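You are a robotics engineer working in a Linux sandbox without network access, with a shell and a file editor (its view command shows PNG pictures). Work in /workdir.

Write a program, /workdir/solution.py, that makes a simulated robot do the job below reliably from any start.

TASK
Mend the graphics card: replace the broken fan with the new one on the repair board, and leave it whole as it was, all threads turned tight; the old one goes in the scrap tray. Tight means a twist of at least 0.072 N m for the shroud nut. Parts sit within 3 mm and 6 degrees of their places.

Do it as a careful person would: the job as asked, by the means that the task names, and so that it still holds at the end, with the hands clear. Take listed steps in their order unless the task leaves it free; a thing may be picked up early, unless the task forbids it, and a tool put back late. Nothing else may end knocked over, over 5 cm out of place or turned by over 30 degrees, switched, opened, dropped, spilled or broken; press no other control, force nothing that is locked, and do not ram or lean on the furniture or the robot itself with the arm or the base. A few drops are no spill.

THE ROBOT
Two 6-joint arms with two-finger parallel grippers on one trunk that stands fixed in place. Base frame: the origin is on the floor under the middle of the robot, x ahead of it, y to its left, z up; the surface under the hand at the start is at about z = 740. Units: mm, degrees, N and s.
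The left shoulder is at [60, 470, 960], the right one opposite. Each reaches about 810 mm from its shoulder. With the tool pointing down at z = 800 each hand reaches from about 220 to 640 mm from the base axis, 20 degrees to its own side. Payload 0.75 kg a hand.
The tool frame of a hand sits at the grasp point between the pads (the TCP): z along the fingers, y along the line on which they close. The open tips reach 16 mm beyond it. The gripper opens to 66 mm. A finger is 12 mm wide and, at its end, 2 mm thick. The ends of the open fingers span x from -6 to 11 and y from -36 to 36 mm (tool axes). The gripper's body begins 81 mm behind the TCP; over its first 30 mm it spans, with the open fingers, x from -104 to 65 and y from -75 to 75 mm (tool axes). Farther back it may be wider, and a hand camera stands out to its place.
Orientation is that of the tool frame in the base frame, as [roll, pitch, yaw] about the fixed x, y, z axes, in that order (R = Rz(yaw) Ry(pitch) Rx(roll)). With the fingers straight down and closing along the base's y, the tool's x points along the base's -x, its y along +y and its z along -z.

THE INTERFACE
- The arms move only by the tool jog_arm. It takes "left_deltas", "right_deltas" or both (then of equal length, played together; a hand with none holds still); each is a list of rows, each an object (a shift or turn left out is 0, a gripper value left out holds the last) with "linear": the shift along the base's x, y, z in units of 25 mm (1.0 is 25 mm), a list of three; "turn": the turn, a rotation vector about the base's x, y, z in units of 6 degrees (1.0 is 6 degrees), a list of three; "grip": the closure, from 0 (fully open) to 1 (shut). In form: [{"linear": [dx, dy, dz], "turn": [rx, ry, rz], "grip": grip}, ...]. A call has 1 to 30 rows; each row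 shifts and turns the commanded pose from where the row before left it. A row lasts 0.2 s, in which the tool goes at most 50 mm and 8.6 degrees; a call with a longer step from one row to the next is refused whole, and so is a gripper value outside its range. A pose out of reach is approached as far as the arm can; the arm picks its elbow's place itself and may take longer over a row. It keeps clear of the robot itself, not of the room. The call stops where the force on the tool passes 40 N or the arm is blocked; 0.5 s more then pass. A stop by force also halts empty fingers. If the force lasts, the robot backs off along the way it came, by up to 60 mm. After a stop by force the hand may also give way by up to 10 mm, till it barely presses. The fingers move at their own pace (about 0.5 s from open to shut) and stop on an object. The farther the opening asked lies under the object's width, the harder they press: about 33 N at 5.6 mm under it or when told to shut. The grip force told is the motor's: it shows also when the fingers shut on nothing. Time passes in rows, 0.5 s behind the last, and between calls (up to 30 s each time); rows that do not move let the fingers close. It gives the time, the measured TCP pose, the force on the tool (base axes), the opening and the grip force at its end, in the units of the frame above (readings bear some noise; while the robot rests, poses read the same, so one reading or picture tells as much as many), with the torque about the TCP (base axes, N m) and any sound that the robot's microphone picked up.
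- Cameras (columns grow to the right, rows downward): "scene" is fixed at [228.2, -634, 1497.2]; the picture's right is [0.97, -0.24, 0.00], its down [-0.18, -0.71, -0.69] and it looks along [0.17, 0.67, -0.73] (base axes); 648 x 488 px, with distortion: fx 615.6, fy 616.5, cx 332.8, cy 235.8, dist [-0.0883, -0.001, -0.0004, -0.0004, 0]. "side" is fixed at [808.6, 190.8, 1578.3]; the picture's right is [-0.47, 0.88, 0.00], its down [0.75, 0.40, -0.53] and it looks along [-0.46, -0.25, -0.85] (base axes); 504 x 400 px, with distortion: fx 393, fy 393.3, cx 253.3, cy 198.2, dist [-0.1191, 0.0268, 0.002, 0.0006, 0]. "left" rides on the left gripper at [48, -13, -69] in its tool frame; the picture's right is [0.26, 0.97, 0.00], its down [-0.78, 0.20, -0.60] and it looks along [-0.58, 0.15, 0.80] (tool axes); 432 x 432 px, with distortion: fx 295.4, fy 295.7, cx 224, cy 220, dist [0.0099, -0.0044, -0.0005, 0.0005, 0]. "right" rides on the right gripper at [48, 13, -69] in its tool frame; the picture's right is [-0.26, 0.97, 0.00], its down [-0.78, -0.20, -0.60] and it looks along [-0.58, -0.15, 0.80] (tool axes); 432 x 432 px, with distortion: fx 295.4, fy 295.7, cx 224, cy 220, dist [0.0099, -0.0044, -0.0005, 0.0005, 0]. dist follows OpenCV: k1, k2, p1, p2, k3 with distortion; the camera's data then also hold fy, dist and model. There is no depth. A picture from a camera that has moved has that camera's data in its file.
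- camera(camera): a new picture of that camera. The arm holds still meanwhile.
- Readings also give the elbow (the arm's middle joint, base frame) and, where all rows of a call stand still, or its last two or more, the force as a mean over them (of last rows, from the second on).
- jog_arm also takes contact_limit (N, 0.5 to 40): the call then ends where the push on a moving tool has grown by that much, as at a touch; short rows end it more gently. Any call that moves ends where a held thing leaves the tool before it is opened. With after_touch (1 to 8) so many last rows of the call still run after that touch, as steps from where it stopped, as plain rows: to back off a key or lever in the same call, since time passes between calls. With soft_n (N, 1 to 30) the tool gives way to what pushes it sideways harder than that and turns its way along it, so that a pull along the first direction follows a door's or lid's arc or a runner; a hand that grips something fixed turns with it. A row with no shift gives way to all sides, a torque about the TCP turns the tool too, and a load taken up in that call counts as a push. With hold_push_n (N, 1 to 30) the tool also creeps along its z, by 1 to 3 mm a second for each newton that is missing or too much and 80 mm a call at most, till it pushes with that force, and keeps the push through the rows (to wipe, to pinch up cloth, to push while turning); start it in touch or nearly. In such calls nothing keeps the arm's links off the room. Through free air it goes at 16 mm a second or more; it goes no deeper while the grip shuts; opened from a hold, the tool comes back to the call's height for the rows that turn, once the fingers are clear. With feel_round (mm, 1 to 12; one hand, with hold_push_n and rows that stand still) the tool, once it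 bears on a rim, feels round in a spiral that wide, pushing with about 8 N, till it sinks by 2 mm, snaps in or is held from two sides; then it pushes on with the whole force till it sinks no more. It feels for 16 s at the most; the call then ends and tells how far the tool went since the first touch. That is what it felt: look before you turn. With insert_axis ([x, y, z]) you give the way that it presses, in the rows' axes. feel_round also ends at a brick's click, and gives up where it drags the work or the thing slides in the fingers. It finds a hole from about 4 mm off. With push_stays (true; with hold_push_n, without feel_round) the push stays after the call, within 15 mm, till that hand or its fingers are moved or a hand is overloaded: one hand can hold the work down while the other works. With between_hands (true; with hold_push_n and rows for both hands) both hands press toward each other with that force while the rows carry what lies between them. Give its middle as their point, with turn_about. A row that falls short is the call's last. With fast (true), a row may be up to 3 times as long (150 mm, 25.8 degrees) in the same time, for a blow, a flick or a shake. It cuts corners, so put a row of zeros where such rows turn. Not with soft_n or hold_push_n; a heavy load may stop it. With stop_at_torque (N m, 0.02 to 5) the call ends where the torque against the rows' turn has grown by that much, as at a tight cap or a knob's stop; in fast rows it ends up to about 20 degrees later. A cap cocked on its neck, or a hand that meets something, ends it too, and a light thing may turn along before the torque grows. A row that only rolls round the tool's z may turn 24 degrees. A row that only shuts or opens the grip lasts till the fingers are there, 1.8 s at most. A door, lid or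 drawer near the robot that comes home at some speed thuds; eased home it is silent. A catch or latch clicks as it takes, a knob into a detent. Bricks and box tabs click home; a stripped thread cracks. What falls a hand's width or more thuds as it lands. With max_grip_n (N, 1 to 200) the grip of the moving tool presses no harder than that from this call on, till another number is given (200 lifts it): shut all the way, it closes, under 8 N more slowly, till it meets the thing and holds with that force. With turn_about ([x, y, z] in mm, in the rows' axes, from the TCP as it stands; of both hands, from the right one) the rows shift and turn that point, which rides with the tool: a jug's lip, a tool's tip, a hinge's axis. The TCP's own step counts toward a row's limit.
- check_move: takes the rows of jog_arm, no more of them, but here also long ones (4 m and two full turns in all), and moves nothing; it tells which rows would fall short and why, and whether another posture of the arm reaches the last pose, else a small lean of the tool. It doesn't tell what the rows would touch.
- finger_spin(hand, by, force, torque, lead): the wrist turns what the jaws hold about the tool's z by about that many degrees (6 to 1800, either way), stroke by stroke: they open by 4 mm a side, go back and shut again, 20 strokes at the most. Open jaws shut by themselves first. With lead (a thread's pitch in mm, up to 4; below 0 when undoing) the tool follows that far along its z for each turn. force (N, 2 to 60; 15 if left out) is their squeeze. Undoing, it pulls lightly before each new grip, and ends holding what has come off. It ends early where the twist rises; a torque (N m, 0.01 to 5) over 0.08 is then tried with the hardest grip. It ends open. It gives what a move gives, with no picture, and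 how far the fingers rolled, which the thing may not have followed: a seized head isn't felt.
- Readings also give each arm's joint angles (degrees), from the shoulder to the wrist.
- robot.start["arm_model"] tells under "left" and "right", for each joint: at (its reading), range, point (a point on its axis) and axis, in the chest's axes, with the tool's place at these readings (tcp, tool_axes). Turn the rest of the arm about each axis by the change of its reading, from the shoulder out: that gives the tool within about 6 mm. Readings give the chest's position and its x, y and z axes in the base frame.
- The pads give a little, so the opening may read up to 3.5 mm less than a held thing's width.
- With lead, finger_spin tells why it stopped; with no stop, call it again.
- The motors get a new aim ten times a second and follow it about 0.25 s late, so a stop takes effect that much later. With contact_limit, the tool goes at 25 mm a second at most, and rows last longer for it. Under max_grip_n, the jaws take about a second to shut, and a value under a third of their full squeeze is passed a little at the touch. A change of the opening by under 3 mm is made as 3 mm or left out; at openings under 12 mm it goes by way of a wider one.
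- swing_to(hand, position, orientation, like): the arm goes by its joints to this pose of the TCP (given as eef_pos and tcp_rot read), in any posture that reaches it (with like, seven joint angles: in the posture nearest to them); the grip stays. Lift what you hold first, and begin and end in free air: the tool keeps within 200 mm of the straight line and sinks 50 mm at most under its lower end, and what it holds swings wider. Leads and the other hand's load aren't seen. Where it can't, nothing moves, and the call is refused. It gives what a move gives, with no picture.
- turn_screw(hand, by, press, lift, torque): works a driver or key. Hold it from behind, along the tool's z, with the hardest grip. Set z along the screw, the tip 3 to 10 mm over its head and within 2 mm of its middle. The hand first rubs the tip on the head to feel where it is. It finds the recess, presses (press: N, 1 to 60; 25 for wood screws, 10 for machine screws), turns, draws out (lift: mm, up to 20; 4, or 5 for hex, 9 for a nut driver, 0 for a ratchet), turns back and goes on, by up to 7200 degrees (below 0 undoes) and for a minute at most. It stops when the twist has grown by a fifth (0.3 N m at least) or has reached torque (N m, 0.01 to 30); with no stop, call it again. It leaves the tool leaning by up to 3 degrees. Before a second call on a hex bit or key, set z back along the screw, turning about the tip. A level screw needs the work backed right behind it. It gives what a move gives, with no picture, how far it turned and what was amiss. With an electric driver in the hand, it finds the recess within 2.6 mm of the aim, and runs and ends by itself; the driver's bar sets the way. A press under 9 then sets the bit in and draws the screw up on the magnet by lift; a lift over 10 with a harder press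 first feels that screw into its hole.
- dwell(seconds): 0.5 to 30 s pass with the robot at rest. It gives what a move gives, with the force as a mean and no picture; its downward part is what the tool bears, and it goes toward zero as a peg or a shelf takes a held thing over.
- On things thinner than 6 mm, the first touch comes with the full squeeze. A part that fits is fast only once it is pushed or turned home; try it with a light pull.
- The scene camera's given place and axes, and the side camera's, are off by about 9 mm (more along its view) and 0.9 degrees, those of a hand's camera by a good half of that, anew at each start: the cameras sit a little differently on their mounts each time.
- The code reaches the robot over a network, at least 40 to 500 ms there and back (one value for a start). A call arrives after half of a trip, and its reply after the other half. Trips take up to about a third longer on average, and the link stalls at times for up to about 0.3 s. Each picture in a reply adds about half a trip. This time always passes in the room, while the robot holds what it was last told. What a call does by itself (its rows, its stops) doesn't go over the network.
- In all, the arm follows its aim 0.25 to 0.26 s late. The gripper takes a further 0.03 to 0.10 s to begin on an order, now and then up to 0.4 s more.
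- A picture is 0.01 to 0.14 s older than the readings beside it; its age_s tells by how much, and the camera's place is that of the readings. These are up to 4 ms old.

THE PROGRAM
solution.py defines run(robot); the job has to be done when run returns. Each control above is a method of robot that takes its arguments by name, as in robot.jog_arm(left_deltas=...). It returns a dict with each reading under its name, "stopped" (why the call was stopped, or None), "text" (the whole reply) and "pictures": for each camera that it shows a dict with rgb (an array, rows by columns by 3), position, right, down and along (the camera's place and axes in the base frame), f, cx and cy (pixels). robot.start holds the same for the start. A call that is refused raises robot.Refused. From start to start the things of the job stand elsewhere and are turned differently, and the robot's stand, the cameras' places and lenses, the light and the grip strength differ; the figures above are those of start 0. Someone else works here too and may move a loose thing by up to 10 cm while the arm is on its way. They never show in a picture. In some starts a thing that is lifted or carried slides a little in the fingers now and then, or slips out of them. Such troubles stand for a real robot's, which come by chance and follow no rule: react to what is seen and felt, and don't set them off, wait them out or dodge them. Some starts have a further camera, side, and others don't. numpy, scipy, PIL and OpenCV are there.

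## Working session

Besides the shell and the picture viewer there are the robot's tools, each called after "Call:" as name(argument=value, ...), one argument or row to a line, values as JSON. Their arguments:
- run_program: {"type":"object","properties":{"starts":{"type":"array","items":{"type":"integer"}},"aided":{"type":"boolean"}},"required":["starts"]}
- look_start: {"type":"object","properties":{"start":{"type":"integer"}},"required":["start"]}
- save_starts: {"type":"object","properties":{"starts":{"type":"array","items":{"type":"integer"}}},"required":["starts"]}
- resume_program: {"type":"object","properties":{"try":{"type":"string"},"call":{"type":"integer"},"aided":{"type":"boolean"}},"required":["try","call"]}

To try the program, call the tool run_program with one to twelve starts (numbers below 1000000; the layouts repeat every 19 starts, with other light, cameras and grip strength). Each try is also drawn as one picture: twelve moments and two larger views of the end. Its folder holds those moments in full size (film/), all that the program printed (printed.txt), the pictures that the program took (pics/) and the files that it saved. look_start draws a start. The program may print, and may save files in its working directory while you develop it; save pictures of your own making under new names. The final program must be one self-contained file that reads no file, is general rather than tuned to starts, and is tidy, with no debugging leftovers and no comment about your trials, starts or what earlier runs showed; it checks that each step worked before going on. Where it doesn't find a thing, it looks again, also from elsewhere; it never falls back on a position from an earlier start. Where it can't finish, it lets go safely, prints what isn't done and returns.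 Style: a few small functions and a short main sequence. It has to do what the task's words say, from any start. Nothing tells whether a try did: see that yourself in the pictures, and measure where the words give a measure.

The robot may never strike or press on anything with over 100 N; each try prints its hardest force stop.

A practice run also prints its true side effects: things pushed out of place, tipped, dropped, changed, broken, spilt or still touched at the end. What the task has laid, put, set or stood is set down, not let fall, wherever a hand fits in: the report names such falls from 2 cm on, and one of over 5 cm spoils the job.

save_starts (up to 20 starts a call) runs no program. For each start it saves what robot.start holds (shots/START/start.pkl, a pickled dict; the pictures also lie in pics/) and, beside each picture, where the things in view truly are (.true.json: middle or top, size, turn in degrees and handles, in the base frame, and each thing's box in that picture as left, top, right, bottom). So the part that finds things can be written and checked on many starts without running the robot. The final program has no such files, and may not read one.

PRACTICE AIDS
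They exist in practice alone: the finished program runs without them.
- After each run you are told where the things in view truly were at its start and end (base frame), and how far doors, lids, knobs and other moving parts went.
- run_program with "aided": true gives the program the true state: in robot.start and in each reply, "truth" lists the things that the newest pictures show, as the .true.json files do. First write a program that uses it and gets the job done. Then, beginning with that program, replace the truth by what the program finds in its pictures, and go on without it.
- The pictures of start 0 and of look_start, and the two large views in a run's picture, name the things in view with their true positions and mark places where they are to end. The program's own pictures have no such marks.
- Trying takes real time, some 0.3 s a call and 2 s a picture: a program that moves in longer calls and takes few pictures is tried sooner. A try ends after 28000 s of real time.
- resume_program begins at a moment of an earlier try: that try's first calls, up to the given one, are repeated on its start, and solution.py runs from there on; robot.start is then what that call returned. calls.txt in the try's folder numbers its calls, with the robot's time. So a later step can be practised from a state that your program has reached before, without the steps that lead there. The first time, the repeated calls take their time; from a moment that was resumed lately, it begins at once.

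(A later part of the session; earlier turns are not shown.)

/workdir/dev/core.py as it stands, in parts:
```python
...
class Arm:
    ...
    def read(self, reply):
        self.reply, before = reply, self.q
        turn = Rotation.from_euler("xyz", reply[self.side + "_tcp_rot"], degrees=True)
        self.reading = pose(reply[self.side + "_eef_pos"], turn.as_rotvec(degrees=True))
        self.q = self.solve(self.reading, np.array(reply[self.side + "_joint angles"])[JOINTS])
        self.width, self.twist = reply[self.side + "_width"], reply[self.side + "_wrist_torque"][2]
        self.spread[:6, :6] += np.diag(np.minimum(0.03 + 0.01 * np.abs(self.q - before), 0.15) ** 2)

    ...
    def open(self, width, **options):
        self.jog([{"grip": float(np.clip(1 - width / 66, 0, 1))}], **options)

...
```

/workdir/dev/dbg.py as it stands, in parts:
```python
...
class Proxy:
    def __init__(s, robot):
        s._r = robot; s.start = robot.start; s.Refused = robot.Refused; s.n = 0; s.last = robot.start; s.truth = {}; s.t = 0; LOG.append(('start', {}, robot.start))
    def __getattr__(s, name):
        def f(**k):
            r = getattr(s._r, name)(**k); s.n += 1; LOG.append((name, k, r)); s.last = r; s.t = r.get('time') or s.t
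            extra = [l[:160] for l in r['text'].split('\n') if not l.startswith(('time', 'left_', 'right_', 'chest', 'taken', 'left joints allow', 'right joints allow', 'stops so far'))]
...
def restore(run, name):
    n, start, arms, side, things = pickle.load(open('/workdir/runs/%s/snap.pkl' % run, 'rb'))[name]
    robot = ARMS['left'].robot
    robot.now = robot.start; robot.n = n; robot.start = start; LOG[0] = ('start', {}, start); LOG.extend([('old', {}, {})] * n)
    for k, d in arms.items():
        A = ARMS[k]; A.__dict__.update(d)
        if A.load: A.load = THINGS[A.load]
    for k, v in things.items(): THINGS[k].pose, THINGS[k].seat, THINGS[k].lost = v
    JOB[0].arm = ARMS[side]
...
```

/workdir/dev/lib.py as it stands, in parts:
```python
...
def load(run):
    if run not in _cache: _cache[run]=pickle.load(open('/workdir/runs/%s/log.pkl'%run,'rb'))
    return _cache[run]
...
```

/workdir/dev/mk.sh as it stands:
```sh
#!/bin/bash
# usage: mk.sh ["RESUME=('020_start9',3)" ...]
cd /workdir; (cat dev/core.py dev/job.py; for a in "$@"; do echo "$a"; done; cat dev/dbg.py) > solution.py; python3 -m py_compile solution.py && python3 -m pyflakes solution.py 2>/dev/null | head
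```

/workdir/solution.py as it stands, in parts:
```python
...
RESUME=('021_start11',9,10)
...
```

Call:
resume_program(
  try="021_start11",
  call=475,
  aided=true,
)

```text
start 11: the program ran to its end; ended at 632 s after 0 calls; force stops 0; side effects: none; picture: runs/024_start11/film.png
truly, at the start (base frame, mm): fan shroud middle [293.0, -28.0, 783.0], turned -90.0 degrees; fan middle [336.0, 174.0, 754.0], turned -84.0 degrees; fan middle [293.0, -59.0, 780.0], turned -90.0 degrees; shroud nut middle [293.0, 41.0, 799.0], turned -90.0 degrees; shroud nut middle [293.0, -97.0, 799.0], turned -90.0 degrees; broken fan middle [293.0, 3.0, 780.0], turned -90.0 degrees; scrap tray top [353.0, -263.0, 752.0], turned -90.0 degrees; scrap tray middle [353.0, -263.0, 760.0], turned -90.0 degrees; graphics card middle [289.0, -27.0, 777.0], turned -90.0 degrees; repair board middle [313.0, -28.0, 752.0], turned -90.0 degrees; graphics card leaflet middle [613.0, -99.0, 873.0], turned -85.0 degrees
truly, at the end (base frame, mm): fan shroud middle [294.0, -27.0, 783.0], turned -90.0 degrees; fan middle [293.0, 3.0, 780.0], turned -90.0 degrees; fan middle [293.0, -58.0, 780.0], turned -90.0 degrees; shroud nut middle [293.0, 41.0, 799.0], turned -176.0 degrees; shroud nut middle [293.0, -159.0, 758.0], turned -108.0 degrees; broken fan middle [354.0, -263.0, 758.0], turned -90.0 degrees; scrap tray top [353.0, -263.0, 752.0], turned -90.0 degrees; graphics card middle [289.0, -27.0, 777.0], turned -90.0 degrees; repair board middle [313.0, -28.0, 752.0], turned -90.0 degrees; scrap tray middle [353.0, -263.0, 760.0], turned -90.0 degrees; graphics card leaflet middle [613.0, -99.0, 873.0], turned -85.0 degrees; yellow plug middle [462.0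, -727.0, 745.0], turned -90.0 degrees
Traceback (most recent call last):
  File "solution.py", line 1190, in run
    try: _run(Proxy(robot))
         ~~~~^^^^^^^^^^^^^^
  File "solution.py", line 1060, in run
    job = Job(robot)
  File "solution.py", line 658, in __init__
    self.arms = [Arm(robot, "left"), Arm(robot, "right")]
                                     ~~~^^^^^^^^^^^^^^^^
  File "solution.py", line 1097, in init
    _init(s, *a, **k); ARMS[s.side] = s
    ~~~~~^^^^^^^^^^^^
  File "solution.py", line 448, in __init__
    self.mount = inv(self.reading) @ Picture(robot.start["pictures"][side]).given
                                             ~~~~~~~~~~~~~~~~~~~~~~~^^^^^^
KeyError: 'right'
```

```bash
cd /workdir && python3 - <<'EOF'
s=open('dev/dbg.py').read()
s=s.replace("LOG.append(('start', {}, robot.start))\n","LOG.append(('start', {}, robot.start))\n        s.now = robot.start\n        if RESUME: s.start = pickle.load(open('/workdir/runs/%s/snap.pkl' % RESUME[0], 'rb'))[RESUME[-1]][1]\n")
s=s.replace("robot.now = robot.start; robot.n = n;","robot.n = n;")
open('dev/dbg.py','w').write(s)
EOF
dev/mk.sh "RESUME=('021_start11',9,10)"
```

```text
(no output)
```

Call:
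resume_program(
  try="021_start11",
  call=475,
  aided=true,
)

```text
start 11: the program ran to its end; ended at 769 s after 115 calls; force stops 0; side effects: none; picture: runs/025_start11/film.png
truly, at the start (base frame, mm): fan shroud middle [293.0, -28.0, 783.0], turned -90.0 degrees; fan middle [336.0, 174.0, 754.0], turned -84.0 degrees; fan middle [293.0, -59.0, 780.0], turned -90.0 degrees; shroud nut middle [293.0, 41.0, 799.0], turned -90.0 degrees; shroud nut middle [293.0, -97.0, 799.0], turned -90.0 degrees; broken fan middle [293.0, 3.0, 780.0], turned -90.0 degrees; scrap tray top [353.0, -263.0, 752.0], turned -90.0 degrees; scrap tray middle [353.0, -263.0, 760.0], turned -90.0 degrees; graphics card middle [289.0, -27.0, 777.0], turned -90.0 degrees; repair board middle [313.0, -28.0, 752.0], turned -90.0 degrees; graphics card leaflet middle [613.0, -99.0, 873.0], turned -85.0 degrees
truly, at the end (base frame, mm): fan shroud middle [294.0, -27.0, 783.0], turned -90.0 degrees; fan middle [293.0, 3.0, 780.0], turned -90.0 degrees; fan middle [293.0, -58.0, 780.0], turned -90.0 degrees; shroud nut middle [293.0, 41.0, 799.0], turned -176.0 degrees; shroud nut middle [267.0, -205.0, 756.0], turned -1.0 degrees; broken fan middle [354.0, -263.0, 758.0], turned -90.0 degrees; scrap tray top [353.0, -263.0, 752.0], turned -90.0 degrees; scrap tray middle [353.0, -263.0, 760.0], turned -90.0 degrees; graphics card middle [289.0, -27.0, 777.0], turned -90.0 degrees; repair board middle [313.0, -28.0, 752.0], turned -90.0 degrees; yellow plug middle [462.0, -727.0, 745.0], turned -90.0 degrees; graphics card leaflet middle [613.0, -99.0, 873.0], turned -85.0 degrees
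the right nut is not where it was # 482
no room for the toppled nut # 500
the right arm was held up # 506
the right arm was held up # 532
the right arm was held up # 540
the right arm was held up # 548
not done: fasten right nut # 548
the right arm was held up # 555
the right arm was held up # 562
the right arm was held up # 569
the right arm was held up # 576
the right arm was held up # 583
the right arm was held up # 590
```

```bash
cd /workdir && head -60 runs/025_start11/log.txt | cut -c1-250
```

```text
STEP 9 fasten right nut # 475 t 0 cpu 0
  choose right nut 16 ('right', 0, 0, 0, 'cramped', np.int64(0))
  choose right nut 32 ('right', 0, 0, 0, 'cramped', np.int64(0))
  locate right # 479 True 140 0.97 1 jump [ 0.8   0.37  0.06 -0.01 -0.03  0.1 ]
  refit right nut # 479 0.70 by [ 0.97 -0.29 -1.03 -0.07  0.01  0.  ] at [   0.88 -130.7    -2.22] [(293, 41, 799, -176, 0), (293, -159, 758, -108, 0)]
  locate right # 482 True 117 0.99 1 jump [ 0.37 -0.44 -0.32 -0.06  0.05  0.08]
  refit right nut # 482 0.00 by [ 0.  0.  0.  0. -0.  0.] at [   0.88 -130.7    -2.22] [(293, 41, 799, -176, 0), (209, -163, 756, -75, 90)]
the right nut is not where it was # 482
  refit toppled nut # 488 0.84 by [-1.38 -0.61  1.36  0.17  0.52 -0.3 ] at [ -80.   -135.87    1.36] [(293, 41, 799, -176, 0), (209, -163, 756, -75, 90)]
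  refit toppled nut # 488 0.59 by [-2.24  0.08  0.72 -0.58 -0.27 -0.76] at [  5.23 -73.79   0.72] [(293, 41, 799, -176, 0), (209, -163, 756, -75, 90)]
  refit toppled nut # 488 0.53 by [-0.84  0.62 -1.09 -0.24 -0.06  0.94] at [-34.39  87.16  -1.09] [(293, 41, 799, -176, 0), (209, -163, 756, -75, 90)]
  refit toppled nut # 488 0.57 by [-1.66  1.45 -0.2   0.26 -0.43  0.73] at [ -66.12 -149.98   45.3 ] [(293, 41, 799, -176, 0), (209, -163, 756, -75, 90)]
  refit toppled nut # 488 0.53 by [ 0.19  0.48  1.03  0.42  0.04 -0.19] at [-27.92 -98.49  46.53] [(293, 41, 799, -176, 0), (209, -163, 756, -75, 90)]
  refit toppled nut # 488 0.53 by [-1.68 -0.31 -0.1   0.51 -0.1   0.66] at [ 29.62 -98.48  45.4 ] [(293, 41, 799, -176, 0), (209, -163, 756, -75, 90)]
  refit toppled nut # 490 0.82 by [ 0.11 -1.62  1.07 -0.03  0.79 -1.1 ] at [ -81.51 -136.47    2.42] [(293, 41, 799, -176, 0), (209, -163, 756, -75, 90)]
  spot toppled nut [ 65. 145.]
  choose toppled nut 16 None
  choose toppled nut 32 ('right', 180, 5, 24, 'cramped', np.int64(0))
  locate right # 493 False 0 0.00 7 jump [0. 0. 0. 0. 0. 0.]
  refit toppled nut # 493 0.51 by [-0.33  1.9   0.43 -0.01  0.04 -1.98] at [ -79.77 -135.63    2.86] [(293, 41, 799, -176, 0), (209, -163, 756, -75, 90)]
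  locate right # 495 False 0 0.00 7 jump [0. 0. 0. 0. 0. 0.]
  refit toppled nut # 495 0.51 by [ 0.46  1.27 -0.06 -0.01  0.   -1.36] at [ -78.42 -135.77    2.8 ] [(293, 41, 799, -176, 0), (209, -163, 756, -75, 90)]
  locate right # 497 False 0 0.00 7 jump [0. 0. 0. 0. 0. 0.]
  refit toppled nut # 497 0.51 by [ 0.14  1.46 -0.33  0.04  0.07  2.26] at [ -76.97 -135.58    2.46] [(293, 41, 799, -176, 0), (209, -163, 756, -75, 90)]
  held  toppled nut # 499 0.60 by [ 0.17 -0.83  0.05  4.04  0.06 -0.11] [(293, 41, 799, -176, 0), (210, -164, 756, -78, 90)]
no room for the toppled nut # 500
  spot toppled nut [ -25. -175.]
  held  toppled nut # 502 0.27 by [ 0.96 -0.33 -0.16  0.1   0.36 -0.62] [(293, 41, 799, -176, 0), (210, -164, 787, -77, 86)]
  locate right # 502 False 0 0.00 7 jump [0. 0. 0. 0. 0. 0.]
  # 503 jog_arm {} ["right hand out of reach, approached as far as the arm can: row 23 (row 23: the arm can't take that pose from this posture; short by 1.0 mm and 6.0 degrees)"]
  # 504 jog_arm {} ["right hand out of reach, approached as far as the arm can: row 2 (row 2: the arm can't take that pose from this posture; short by 5.0 mm and 6.0 degrees)"]
  # 505 jog_arm {} ["right hand out of reach, approached as far as the arm can: row 6 (row 6: the arm would meet the robot's body; short by 1.0 mm and 5.0 degrees)"]
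  # 506 jog_arm {} ["right hand out of reach, approached as far as the arm can: row 1 (row 1: the arm would meet the robot's body; short by 7.0 mm and 2.0 degrees)"]
the right arm was held up # 506
  spot toppled nut [ -25. -175.]
  held  toppled nut # 510 0.62 by [-0.01  0.05 -0.21  0.19  0.   -0.56] [(293, 41, 799, -176, 0), (252, -176, 785, 116, 86)]
  locate right # 510 False 0 0.00 7 jump [0. 0. 0. 0. 0. 0.]
  held  toppled nut # 514 0.66 by [ 0.15 -0.26 -0.09  0.3   0.08 -0.53] [(293, 41, 799, -176, 0), (267, -203, 785, 0, 87)]
  locate right # 514 False 0 0.00 7 jump [0. 0. 0. 0. 0. 0.]
  held  toppled nut # 516 0.67 by [ 0.06 -0.07  0.03 -0.15  0.04 -0.55] [(293, 41, 799, -176, 0), (267, -205, 761, 0, 86)]
  locate right # 516 False 0 0.00 7 jump [0. 0. 0. 0. 0. 0.]
pressed right # 517 load [ -25.88 -175.55    0.05   -0.47   -0.09    0.3 ] roll -17.3 w 14.4 F [-4.0, -5.2, 11.0] -0.07 [(293, 41, 799, -176, 0), (267, -205, 756, 0, 89)]
  locate right # 521 False 0 0.00 7 jump [0. 0. 0. 0. 0. 0.]
  refit toppled nut # 521 0.59 by [-0.2  -0.29  3.93  1.45 -0.16 -2.64] at [ -26.08 -175.81    3.98] [(293, 41, 799, -176, 0), (267, -205, 756, -1, 90)]
the right arm was held up # 532
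the right arm was held up # 540
the right arm was held up # 548
not done: fasten right nut # 548
STEP 10 recover # 548 t 729.1 cpu 13
STEP 11 withdraw # 551 t 731.8 cpu 13
the right arm was held up # 555
the right arm was held up # 562
the right arm was held up # 569
the right arm was held up # 576
the right arm was held up # 583
the right arm was held up # 590
real 109 cpu 13.0
```

```bash
cd /workdir; wc -l dev/core.py dev/job.py; cat dev/core.py
```

```text
  643 dev/core.py
  427 dev/job.py
 1070 total
from itertools import product

import cv2
import numpy as np
from numpy.linalg import inv, norm
from scipy.ndimage import gaussian_filter1d, map_coordinates, maximum_filter1d
from scipy.spatial.transform import Rotation


class Mishap(Exception):
    """A step did not go as it was meant to."""


# ---------------------------------------------------------------- poses

def pose(place=(0, 0, 0), turn=(0, 0, 0)):
    """A 4 x 4 pose from a place and a rotation vector in degrees."""
    T = np.eye(4)
    T[:3, :3] = cv2.Rodrigues(np.radians(np.array(turn, float)))[0]
    T[:3, 3] = place
    return T


def turn_of(R):
    return Rotation.from_matrix(R[:3, :3]).as_rotvec(degrees=True)


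def gap(goal, T):
    """The shift and the turn that take pose T to the goal."""
    return np.r_[goal[:3, 3] - T[:3, 3], turn_of(goal[:3, :3] @ T[:3, :3].T)]


def carry(T, points):
    return np.asarray(points, float) @ T[:3, :3].T + T[:3, 3]


def raised(T, height):
    return pose((0, 0, height)) @ T


def flat(place=(0, 0, 0), yaw=0):
    return pose(place, (0, 0, yaw))


def downward(place, yaw=0, lean=0):
    """The tool pointing down; a lean takes the wrist to the camera's side."""
    return flat(place, yaw) @ pose(turn=(0, 180 - lean, 0))


def heading(T):
    return np.degrees(np.arctan2(-T[0, 1], T[1, 1]))


def wrapped(angle, period=360):
    return (angle + period / 2) % period - period / 2


def tilt(T):
    return np.degrees(np.arccos(np.clip(T[2, 2], -1, 1)))


def between(A, B, turn, share):
    """The pose part way from A to B, on a way that changes the heading by turn."""
    end = flat(yaw=-turn) @ B
    T = flat(yaw=turn * share) @ pose(turn=gap(end, A)[3:] * share) @ A
    T[:3, 3] = A[:3, 3] + (B[:3, 3] - A[:3, 3]) * share
    return T


# ---------------------------------------------------------------- outlines
# An outline has a row for each sample: point, direction along the edge, direction out of the thing.

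def line(a, b, out, step=2.5):
    a, b = np.array(a, float), np.array(b, float)
    count = max(2, int(norm(b - a) / step))
    share = (np.arange(count)[:, None] + 0.5) / count
    return np.c_[a + (b - a) * share, np.tile(np.r_[(b - a) / norm(b - a), out], (count, 1))]


def ring(middle, radius, sign=1, count=40):
    angle = np.arange(count) * 2 * np.pi / count
    out = np.c_[np.cos(angle), np.sin(angle), 0 * angle]
    return np.c_[np.array(middle) + radius * out, np.cross((0, 0, 1), out), sign * out]


def rectangle(x, y, z, corner):
    return np.vstack([line((s * x, corner - y, z), (s * x, y - corner, z), (s, 0, 0)) for s in (-1, 1)]
                     + [line((corner - x, s * y, z), (x - corner, s * y, z), (0, s, 0)) for s in (-1, 1)])


def hexagon(middle, radius):
    corners = ring(middle, radius, count=6)[:, :3]
    return np.vstack([line(0.85 * a + 0.15 * b, 0.15 * a + 0.85 * b, (a + b) / 2 - middle, 0.8)
                      for a, b in zip(corners, np.roll(corners, 1, 0))])


def facing(outline, eye):
    """Which samples have their wall turned to the eye."""
    sight = eye - outline[:, :3]
    return (sight * outline[:, 6:]).sum(1) > 0.03 * norm(sight, axis=1)


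def silhouette(outline, eye, depth):
    """The outline of an upright prism: walls that face the eye end at their foot."""
    seen = outline.copy()
    seen[facing(outline, eye), 2] -= depth
    return seen


def barrel(radius, ends, height):
    """The upper side of a cylinder that lies along y."""
    arc = np.array([(radius * np.sin(a), 0, height + radius * np.cos(a)) for a in np.radians(np.linspace(-60, 60, 5))])
    near, far = (arc + (0, y, 0) for y in ends)
    return ([line(near[i], far[i], (s, 0, 0), 1) for i, s in ((0, -1), (-1, 1))],
            *([line(a, b, (0, s, 0), 1) for a, b in zip(end, end[1:])] for end, s in ((near, -1), (far, 1))))


def finger_outline(width):
    edges = []
    for s in (-1, 1):
        y = s * width / 2
        edges += [line((8.7, y + s * 3.1, 14.2), (15.9, y + s * 17.5, -20), (1, s, 1), 1.5),
                  line((-1.9, y + s * 0.15, 13.4), (-21.2, y + s * 5.5, -40), (-1, -s, 0), 2),
                  line((7, y, 16.1), (0.4, y - s * 0.1, 15.9), (0, 0, 1), 0.8)]
    return [("dark", np.vstack(edges))]


def finger_bodies(width):
    corners = np.array([(8.3, 0, 16), (8.3, 2.4, 16), (-1, 0, 16), (-1, 2.4, 16), (20, 5.5, -40),
                        (20, 26, -40), (-21, 5.5, -40), (-27, 7, -56), (-27, 30, -56), (16, 7, -56)])
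    return [(corners + (0, width / 2, 0)) * (1, s, 1) for s in (-1, 1)]


def hand_points(width):
    """Points on the hand's underside: along the fingers, and under the body and the camera."""
    fingers = [np.linspace(body[:4], body[[4, 5, 7, 8]], 14).reshape(-1, 3) for body in finger_bodies(width)]
    x, y = np.mgrid[-112:69:10, -30:31:10].reshape(2, -1)
    return np.vstack(fingers + [np.c_[x, y, np.interp(x, (-112, 68), (-73, -56))]])


# ---------------------------------------------------------------- pictures

class Picture:
    """A camera's picture, with the means to fit outlines to its edges."""

    def __init__(self, data):
        self.rgb = data["rgb"]
        self.focal = np.array([data["f"], data.get("fy", data["f"])])
        self.centre = np.array([data["cx"], data["cy"]])
        self.dist = np.array(data.get("dist", np.zeros(5)), float)
        self.given = pose(data["position"], turn_of(np.c_[data["right"], data["down"], data["along"]]))
        self.hidden = np.zeros(self.rgb.shape[:2], np.uint8)
        r, g, b = np.moveaxis(self.rgb.astype(np.float32), 2, 0)
        self.layers = {"red": r - g, "cool": g - r, "warm": r - b, "pale": r, "steel": np.minimum(r - b, g - r + 30),
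                       "drab": -np.abs(r - b - 25), "dark": -12 * np.sqrt(np.maximum(np.maximum(r, g), b))}

    def project(self, points):
        """Pixels of points that are given in the camera's frame."""
        k1, k2, p1, p2, k3 = self.dist
        x, y = (points[:, :2] / np.maximum(points[:, 2:], 1)).T
        rr = np.minimum(x * x + y * y, 2)
        radial = 1 + rr * (k1 + rr * (k2 + rr * k3))
        return np.c_[x * radial + 2 * p1 * x * y + p2 * (rr + 2 * x * x),
                     y * radial + 2 * p2 * x * y + p1 * (rr + 2 * y * y)] * self.focal + self.centre

    def hide(self, view, body, windows=()):
        """Leaves out what lies behind a convex body, but for the windows in it."""
        cover = np.zeros_like(self.hidden)
        for points, value in [(body, 1)] + [(window, 0) for window in windows]:
            hull = cv2.convexHull(self.project(carry(view, points)).clip(-3000, 3000).astype(np.int32))
            cv2.fillConvexPoly(cover, hull, value)
            cv2.polylines(cover, [hull], True, 1, 6)
        self.hidden |= cover

    def shows(self, pixels):
        cell = np.round(pixels).astype(int)
        within = cell.clip(4, np.array(self.hidden.shape[::-1]) - 5)
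        return (cell == within).all(1) & (self.hidden[within[:, 1], within[:, 0]] == 0)

    def sample(self, layer, view, points):
        """A layer's values at those of the points that show."""
        pixels = self.project(carry(view, points))
        return map_coordinates(self.layers[layer], pixels[self.shows(pixels)].T[::-1], order=1)

    def trace(self, view, outline):
        """Pixels and outward normals of an outline."""
        pixels, along, out = (self.project(carry(view, outline[:, :3] + 0.2 * step))
                              for step in (0, outline[:, 3:6], outline[:, 6:]))
        normals = (along - pixels)[:, ::-1] * (1, -1)
        normals *= np.sign((normals * (out - pixels)).sum(1, keepdims=True))
        return pixels, normals / (norm(normals, axis=1, keepdims=True) + 1e-9)

    def edges(self, layer, pixels, normals, reach):
        """How far along each normal the layer falls off; NaN where it doesn't."""
        steps = np.arange(-reach - 2, reach + 2.1, 0.5)
        probes = pixels[:, None] + steps[:, None] * normals[:, None]
        aside = normals[:, None, ::-1] * (1, -1)
        profile = sum(map_coordinates(self.layers[layer], (probes + k * aside).T[::-1], order=1, mode="nearest")
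                      for k in (-1, 0, 1)).T / 3
        fall = -2 * gaussian_filter1d(profile, 1.4, axis=1, order=1)
        before, here, after = fall[:, 3:-5], fall[:, 4:-4], fall[:, 5:-3]
        peaks = here * ((here >= before) & (here >= after) & (here > 4)) * np.exp(-0.5 * (steps[4:-4] / reach) ** 2)
        best = np.arange(len(pixels)), peaks.argmax(1)
        bend = np.minimum(before[best] - 2 * here[best] + after[best], -1e-6)
        offset = steps[4:-4][best[1]] + 0.25 * (before[best] - after[best]) / bend
        return np.where(peaks[best] > 0, offset, np.nan)

    def match(self, view, shape, reach):
        """The visible samples of a shape, with the edge pixels found for them and their normals."""
        found = [np.zeros((0, 7))]
        for layer, outline in shape(inv(view)[:3, 3]):
            pixels, normals = self.trace(view, outline)
            seen = self.shows(pixels)
            if seen.any():
                offset = self.edges(layer, pixels[seen], normals[seen], reach)
                found.append(np.c_[outline[seen, :3], pixels[seen] + offset[:, None] * normals[seen], normals[seen]])
        return np.vstack(found)

    def miss(self, view, found):
        return ((found[:, 3:5] - self.project(carry(view, found[:, :3]))) * found[:, 5:]).sum(1)


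def fit(sights, guess, spread, reach, start=None):
    """Refines parameters, known as guess with covariance spread, until shapes lie on their edges.

    A sight is (picture, view, shape): view(x) is the shape's pose in the camera's frame, and
    shape(eye) gives its outlines. Returns the parameters, their covariance, and for how many
    samples, and what share of those in view, an edge lies within a pixel.
    """
    x, prior = np.array(guess if start is None else start, float), inv(spread)
    for reach in [r for r in (20, 14, 10, 7, 5, 3.5, 2.5, 2) if r <= reach]:
        found = [picture.match(view(x), shape, reach) for picture, view, shape in sights]

        def misses(values):
            return np.concatenate([picture.miss(view(values), f) for (picture, view, _), f in zip(sights, found)])

        miss = misses(x)
        known = np.isfinite(miss)
        slope = np.stack([(miss - misses(x + step))[known] / 0.01 for step in np.eye(len(x)) * 0.01], 1)
        change = np.zeros(len(x))
        for scale in reach / np.array([1, 2, 3, 3.5, 3.5]):
            weight = (1 + ((miss[known] - slope @ change) / scale) ** 2) ** -2 / (reach / 2) ** 2
            information = slope.T @ (slope * weight[:, None]) + prior
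            change = np.linalg.solve(information, slope.T @ (weight * miss[known]) - prior @ (x - guess))
        x = x + change
    hits = int((np.abs(misses(x)) < 1).sum())
    return x, inv(information), hits, hits / max(len(miss), 1)


def best_start(sight, guess, spread, count=600):
    """Of many parameters drawn around the guess, those that put the shape most nearly on edges."""
    picture, view, shape = sight
    draws = np.random.default_rng(0).multivariate_normal(guess, spread, count)
    scores = np.zeros(count)
    for layer, outline in shape(inv(view(guess))[:3, 3]):
        smooth = cv2.GaussianBlur(picture.layers[layer], (0, 0), 3)
        slope = np.dstack(np.gradient(smooth)[::-1])
        for i, x in enumerate(draws):
            pixels, normals = picture.trace(view(x), outline)
            seen = picture.shows(pixels)
            columns, rows = np.round(pixels[seen]).astype(int).T
            scores[i] += (-(slope[rows, columns] * normals[seen]).sum(1)).clip(0, 8).sum()
    return draws[np.argsort(-scores)[:6]]


def search(sights, guess, spread):
    """A fit from the best of several starts, for a guess that is only rough."""
    fits = [fit(sights, guess, spread, 14, start) for start in best_start(sights[0], guess, spread)]
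    return max(fits, key=lambda result: result[2])


# ---------------------------------------------------------------- things

STUDS = np.array([(0, 69, 0), (0, -69, 0)])


class Thing:
    """A part or the tray. Its frame lies under its middle; its pose is given in the card's frame.

    Each kind has a size, and a shape: for an eye's place, its outlines, each with the picture
    layer in which it stands out.
    """

    symmetry = 180     # the least turn after which it is the same again
    grips = [(0, 0)]   # the turns and shifts of the hand with which it can be taken
    depth = 3          # how far above its foot the fingertips take it
    sure = 0.8         # the share of its outline that has to show where it lies free
    windows = ()       # openings through which the camera sees

    def __init__(self, name, seat=None):
        self.name, self.seat, self.pose, self.lost = name, seat, None, False

    @property
    def blocks(self):
        """The room that it takes up, as boxes: the middle's x and y, then the size."""
        return [(0, 0, *self.size)]

    @property
    def opening(self):
        return min(self.size[0] + 12, 66)

    @property
    def corners(self):
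        return np.array([(x, y, z) for x in (-0.5, 0.5) for y in (-0.5, 0.5) for z in (0, 1)]) * self.size

    @property
    def seated(self):
        return self.pose is not None and self.seat is not None and not self.lost and self.sits(self.pose)

    def sits(self, T):
        """Whether a pose is that of its seat."""
        off = gap(T, self.seat)
        return norm(off[:2]) < 3 and off[2] < 1.5 and tilt(T) < 4

    def refit(self, picture, view, start, spread):
        """Its pose near start, and the share of its outline that the picture shows there."""
        sights = [(picture, lambda x: view @ start @ pose(x[:3], x[3:]), self.shape)]
        guess, spread = np.zeros(6), np.diag(spread) ** 2
        x, _, hits, share = fit(sights, guess, spread, 5)
        if share < self.sure:
            farther = search(sights, guess, spread)
            if farther[2] > 1.15 * hits:
                x, _, hits, share = farther
        samples = sum(len(outline) for _, outline in self.shape(inv(view @ start)[:3, 3]))
        return start @ pose(x[:3], x[3:]), min(share, 2 * hits / samples)

    def spot(self, picture, view, level=0):
        """Poses at a level, likeliest first, at which its outline follows the picture's edges."""
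        ys, xs = np.mgrid[-420:420, -240:280]
        pixels = picture.project(carry(view, np.c_[xs.ravel(), ys.ravel(), np.full(xs.size, level + self.size[2])]))
        yaws = np.arange(0, self.symmetry, 250 / self.size.max())
        scores = np.zeros((len(yaws),) + xs.shape, np.float32)
        for layer, outline in self.shape(np.array([0, 0, 1e4])):
            plan = cv2.remap(picture.layers[layer], pixels.astype(np.float32).reshape(*xs.shape, 2), None, 1)
            slope = np.array(np.gradient(cv2.GaussianBlur(plan, (0, 0), 1.3))[::-1])
            slope *= picture.shows(pixels).reshape(xs.shape) / (norm(slope, axis=0) + 3)
            for score, yaw in zip(scores, yaws):
                turned = flat(yaw=yaw)
                columns, rows, _ = np.round(carry(turned, outline[:, :3]) + 85).astype(int).T
                for part, out in zip(slope, carry(turned, outline[:, 6:]).T):
                    kernel = np.zeros((171, 171), np.float32)
                    np.add.at(kernel, (rows, columns), -out)
                    score += cv2.filter2D(part, -1, kernel, borderType=cv2.BORDER_CONSTANT)
        best = scores.max(0)
        for _ in range(4):
            cell = np.unravel_index(best.argmax(), best.shape)
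            yield flat((xs[cell], ys[cell], level), wrapped(yaws[scores[:, cell[0], cell[1]].argmax()], self.symmetry))
            best[np.hypot(xs - xs[cell], ys - ys[cell]) < self.size[0] / 2] = 0


class Card(Thing):
    """The card in its brackets, known by its contacts and by the posts under its studs."""

    size = np.array([82, 190, 49])
    blocks = [(-4, 0, 72, 170, 12), (0, 0, 54, 172, 26)] + [(x, y, 10, 10, 49) for x, y, _ in STUDS] \
        + [(0, y, 82, 25, 16) for y in (-82.5, 82.5)]

    def shape(self, eye):
        contacts = rectangle(2.9, 43.9, 11.7, 0.5) + np.r_[-37.2, -2.5, np.zeros(7)]
        return [("warm", np.vstack([contacts] + [hexagon(stud + (0, 0, 38.5), 4.68) for stud in STUDS]))]


class Tray(Thing):
    size = np.array([110, 130, 25])

    def shape(self, eye):
        return [("warm", silhouette(rectangle(55, 65, 25, 8), eye, 25))]


class Shroud(Thing):
    size, sure = np.array([58, 156, 13]), 0.9
    rise = 10.5   # how far above its seat it meets its studs
    grips = [(0, shift) for shift in range(-30, 31, 10)]
    windows = [ring((0, y, 12), 22)[:, :3] for y in (-31, 31)]

    def shape(self, eye):
        outline = np.vstack([rectangle(29.05, 78.1, 13, 4)] + [ring((0, y, 13), 22.85, -1) for y in (-31, 31)])
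        return [("red", outline[~facing(outline, eye)])]


class Fan(Thing):
    size, symmetry, sure, rise = np.array([50, 50, 12]), 90, 0.72, 5.5
    grips = [(turn, 0) for turn in range(0, 360, 90)]
    frame, hub = "dark", "pale"

    def shape(self, eye):
        return [(self.frame, silhouette(rectangle(25, 25, 12, 4), eye, 12)),
                ("dark", np.vstack([ring((x, y, 12), 2.15, count=12) for x in (-20, 20) for y in (-20, 20)])),
                (self.hub, ring((0, 0, 11.65), 7.6, count=32))]


class BrokenFan(Fan):
    frame, hub = "drab", "warm"


class Nut(Thing):
    size, symmetry, sure, rise, depth = np.array([16, 16, 20]), 1, 0.58, 4, 6
    grips = [(turn, 0) for turn in range(0, 360, 30)]

    def shape(self, eye):
        foot = ring((0, 0, 0), 6.05)
        return [("steel", ring((0, 0, 19.4), 8.16)), ("cool", foot[facing(foot, eye)])]


class ToppledNut(Thing):
    """A nut on its side, with its head towards -y."""

    size, symmetry, sure, depth = np.array([16, 20, 16]), 360, 0.7, 2.5
    grips = [(0, -5), (180, 5), (90, 0), (-90, 0)]
    upright = pose((0, 10, 8), (90, 0, 0))   # the nut's own frame

    def shape(self, eye):
        (head, top, _), (collar, _, foot) = barrel(8, (-10, 0), 8), barrel(6, (0, 10), 8)
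        return [("steel", np.vstack(head + top + collar + foot))]


# ---------------------------------------------------------------- arms

JOINTS = [0, 1, 3, 4, 5, 6]
FRICTION = np.array([0.13, 0.8, 0.37, 0.14, 0.16, 0.1])   # degrees by which each joint trails its command
SMALLEST = np.array([0.04, 0.08, 0.07, 0.1, 0.1, 0.15])   # degrees below which a joint is left alone
STIFFNESS = np.array([1.0, 2.3, 2.7, 0.6, 1.3, 0.2])      # N m per degree
ROLL = 165                                                # degrees that the wrist rolls either way
WORK_AREA = np.array([360, 0, 748])                       # the middle of what lies before the robot, base frame
OFFSETS = np.array([1.2, 0.8, 0.8, 2.5, 2.5, 5.0])        # degrees by which each joint's reading may be off


class Arm:
    """One arm and its camera. Poses are true poses in the card's frame."""

    def __init__(self, robot, side):
        self.robot, self.side, self.sign = robot, side, 1 if side == "left" else -1
        self.yaw = -90 * self.sign
        self.rest = downward((20, 350 * self.sign, 200), self.yaw)
        model, chest = robot.start["arm_model"][side], np.array(robot.start["chest position"])
        self.at = np.array(model["at"])[JOINTS]
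        self.range = np.array(model["range"])[JOINTS]
        self.points = np.array(model["point"])[JOINTS] + chest
        self.axes = np.array(model["axis"])[JOINTS]
        self.axes /= norm(self.axes, axis=1, keepdims=True)
        self.tcp = pose(model["tcp"] + chest, turn_of(np.array(model["tool_axes"]).T))
        self.errors = np.r_[np.zeros(6), -WORK_AREA, 0]   # joint offsets, then the base's place and yaw
        self.spread = np.diag(np.r_[OFFSETS, 12, 12, 5, 5] ** 2)
        self.friction, self.sag = FRICTION, np.array([0, -1.1, -0.4, 0, 0, 0])
        self.q = self.at
        self.read(robot.start)
        self.command, self.halted = self.reading.copy(), False   # after a halt the command is only roughly known
        self.mount = inv(self.reading) @ Picture(robot.start["pictures"][side]).given
        self.load = self.grasp = None

    def chain(self, q):
        """The tool's pose in the base frame at these joint angles, and its change per degree."""
        T, axes, points = np.eye(4), [], []
        for axis, point, angle in zip(self.axes, self.points, q - self.at):
            axes.append(T[:3, :3] @ axis)
            points.append(carry(T, point))
            joint = pose(point, axis * angle)
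            joint[:3, 3] -= joint[:3, :3] @ point
            T = T @ joint
        T = T @ self.tcp
        return T, np.r_[np.radians(np.cross(axes, T[:3, 3] - points)).T, np.transpose(axes)]

    def solve(self, goal, q):
        """The joint angles, near q, for a pose in the base frame."""
        for _ in range(40):
            T, slope = self.chain(q)
            step = np.linalg.solve(slope.T @ slope + 1e-3 * np.eye(6), slope.T @ gap(goal, T))
            q = (q + step / max(1, np.abs(step).max() / 12)).clip(*self.range.T)
            if np.abs(step).max() < 0.003:
                break
        return q

    def placed(self, errors):
        return flat(errors[6:9], errors[9]) @ self.chain(self.q + errors[:6])[0]

    @property
    def tool(self):
        return self.placed(self.errors)

    @property
    def held(self):
        return self.tool @ self.grasp

    @property
    def view(self):
        return inv(self.tool @ self.mount)

    @property
    def rolled(self):
        """The wrist's roll, clockwise as seen from above."""
        return -self.sign * self.q[5]

    def in_base(self, T):
        return inv(flat(self.errors[6:9], self.errors[9])) @ T

    def anchor(self, T):
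        """Makes a flat pose the origin of the arm's frame."""
        base = inv(T) @ flat(self.errors[6:9], self.errors[9])
        self.errors[6:] = *base[:3, 3], heading(base)

    def angles_for(self, goal, near):
        return self.solve(self.in_base(goal), near + self.errors[:6]) - self.errors[:6]

    def stretch(self, goal):
        """The share of its easy reach that a pose takes; one at the trunk or past the wrist's roll is beyond it."""
        T = self.in_base(goal)
        x, y, z = carry(T, (0, 0, -200)) - self.points[1]
        at_trunk = carry(T, list(product((-45, 45), (-75, 75), [-81])))[:, 0].min() < 175
        return norm((x, y, z)) / 584 + at_trunk + (abs(wrapped(np.degrees(np.arctan2(y, x)) - heading(T))) > ROLL)

    def read(self, reply):
        self.reply, before = reply, self.q
        turn = Rotation.from_euler("xyz", reply[self.side + "_tcp_rot"], degrees=True)
        self.reading = pose(reply[self.side + "_eef_pos"], turn.as_rotvec(degrees=True))
        self.q = self.solve(self.reading, np.array(reply[self.side + "_joint angles"])[JOINTS])
        self.width, self.twist = reply[self.side + "_width"], reply[self.side + "_wrist_torque"][2]
        self.spread[:6, :6] += np.diag(np.minimum(0.03 + 0.01 * np.abs(self.q - before), 0.15) ** 2)

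    def jog(self, rows, **options):
        for first in range(0, len(rows), 30):
            self.read(self.robot.jog_arm(**{self.side + "_deltas": rows[first:first + 30]}, **options))
            if self.reply["stopped"] or "out of reach" in self.reply["text"]:
                self.command, self.halted = self.chain(self.q + self.sag)[0], True
                break

    def swing(self, goal):
        """A move by the joints, after which the commanded pose is known exactly."""
        q = self.angles_for(goal, self.q * (1, 1, 1, 1, 1, 0)) + self.sag
        self.command, self.halted = self.chain(q)[0], False
        turn = Rotation.from_matrix(self.command[:3, :3]).as_euler("xyz", degrees=True)
        self.read(self.robot.swing_to(hand=self.side, position=list(self.command[:3, 3]), orientation=list(turn),
                                      like=list(np.insert(q, 2, 0))))

    def rows_to(self, q, longest=48):
        """The rows that take the command to these joint angles."""
        goal = self.chain(q)[0]
        step, self.command = gap(goal, self.command), goal
        count = int(max(norm(step[:3]) / longest, norm(step[3:]) / 8.4)) + 1
        return [{"linear": list(step[:3] / 25 / count), "turn": list(step[3:] / 6 / count)} for _ in range(count)]

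    def steer(self, goal, step=30, free=True):
        """One straight move, with each joint's command leading it by what its friction takes."""
        start, q, rows = self.tool, self.q, []
        turn = self.rolled - wrapped(self.rolled - heading(goal) + heading(start))
        count = int(max(norm(gap(goal, start)[:3]) / step, abs(turn) / 7.5, norm(goal[:3, 2] - start[:3, 2]) * 10)) + 1
        for i in range(1, count + 1):
            onward = self.angles_for(between(start, goal, turn, i / count), q)
            way = np.clip((onward - q) * count / SMALLEST, -1, 1)
            if i == 1:
                rows += self.rows_to(q + self.sag + 0.7 * way * self.friction)
            q = onward
            rows += self.rows_to(q + self.sag + way * self.friction)
        self.jog(rows)
        if free and not self.reply["stopped"]:
            short = (q - self.q).clip(-1, 1) * (np.abs(way) == 1)
            self.sag += short * (0.7 if count > 3 else 0.35)
            self.friction = (self.friction + 0.12 * short * way).clip(0.6 * FRICTION, 1.6 * FRICTION)

    def go(self, goal, within, step=30):
        """Steers through free air until the tool is that near its goal."""
        sag = self.sag.copy()
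        for attempt in range(14):
            self.steer(goal, step)
            miss = gap(goal, self.tool)
            if self.reply["stopped"] or attempt > 2 and norm(miss[:3]) > within + 3:
                self.sag = sag
                raise Mishap(f"the {self.side} arm was held up")
            if max(norm(miss[:2]), abs(miss[2]) / 2, norm(miss[3:])) < within * (1 + attempt / 8):
                return
        self.sag = sag

    def lean_on(self, force):
        """Leaves the joints where they are, pressing down with this force (pulling, below 0)."""
        torque = np.degrees(self.chain(self.q)[1][2]) / 1000 * -force
        self.jog(self.rows_to(self.q + self.sag + torque / STIFFNESS, 3))

    def roll_to(self, angle, step=23.5, **options):
        """Rolls the wrist, and tells whether a rising twist ended that."""
        turn = angle - self.rolled
        count = int(abs(turn) / step) + 1
        rows = [{"turn": list(self.command[:3, 2] * turn / 6 / count)}] * count
        self.command = self.command @ pose(turn=(0, 0, turn))
        self.jog(rows, **options)
        if self.reply["stopped"] and "torque" not in self.reply["stopped"]:
            raise Mishap(f"the {self.side} wrist was stopped: {self.reply['stopped']}")
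        return bool(self.reply["stopped"])

    def open(self, width, **options):
        self.jog([{"grip": float(np.clip(1 - width / 66, 0, 1))}], **options)

    def unroll(self):
        self.roll_to(wrapped(self.rolled + heading(self.tool) - self.yaw))

    def picture(self):
        """A new picture, from which the load's pose in the hand is corrected; fingers and load are left out of it."""
        picture = Picture(self.robot.camera(camera=self.side)["pictures"][self.side])
        for body in finger_bodies(self.width):
            picture.hide(inv(self.mount), body)
        if self.load:
            slide = self.load.size[0] / 11
            grasp, share = self.load.refit(picture, inv(self.mount), self.grasp, (0.7, slide, slide, 2 * slide, 1, 1.5))
            if share > 0.6 * self.load.sure:
                self.grasp = grasp
            picture.hide(inv(self.mount) @ self.grasp, self.load.corners, self.load.windows)
        return picture

    def calibrate(self):
        """Finds how the camera sits on its mount, from the fingers at two openings."""
        sights, given = [], self.mount
        for width in (38, 66):
            self.open(width)
            outline = finger_outline(self.width)
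            picture = Picture(self.robot.camera(camera=self.side)["pictures"][self.side])
            sights.insert(0, (picture, lambda x: inv(given @ pose(x[:3], x[3:])), lambda eye, o=outline: o))
        x, _, _, share = search(sights, np.zeros(6), np.diag([4, 4, 8, 0.5, 0.5, 0.5]) ** 2)
        self.mount = given @ pose(x[:3], x[3:])
        return share

    def locate(self, picture, marks):
        """Corrects the arm's errors from a picture of things that are fixed in the card's frame."""
        sights = [(picture, lambda x, T=mark.pose: inv(self.placed(x) @ self.mount) @ T, mark.shape) for mark in marks]
        self.spread[6:, 6:] += np.diag([0.3, 0.3, 0.1, 0.15]) ** 2
        result = fit(sights, self.errors, self.spread, 7)
        if result[3] < 0.6:
            result = max(result, search(sights, self.errors, self.spread), key=lambda r: r[2])
        if result[2] > 30 and result[3] > 0.5:
            self.errors, self.spread = result[:2]
            return True
        return False

    def bring(self, goal, within, step=30):
        """Takes the load to a pose."""
        self.go(goal @ inv(self.grasp), within, step)
        if not self.holds(self.load):
            raise Mishap(f"the {self.load.name} left the fingers")

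    def holds(self, thing):
        return abs(self.width - thing.size[0]) < 4.5

    def grip(self, thing, turn=0, shift=0, lean=0):
        """The tool's pose in the frame of a thing that it holds."""
        tips = (0, shift, thing.depth + 8.3 * max(np.sin(np.radians(lean)), 0))
        return flat(yaw=turn) @ downward(tips, self.yaw, lean) @ pose((0, 0, -16))
```

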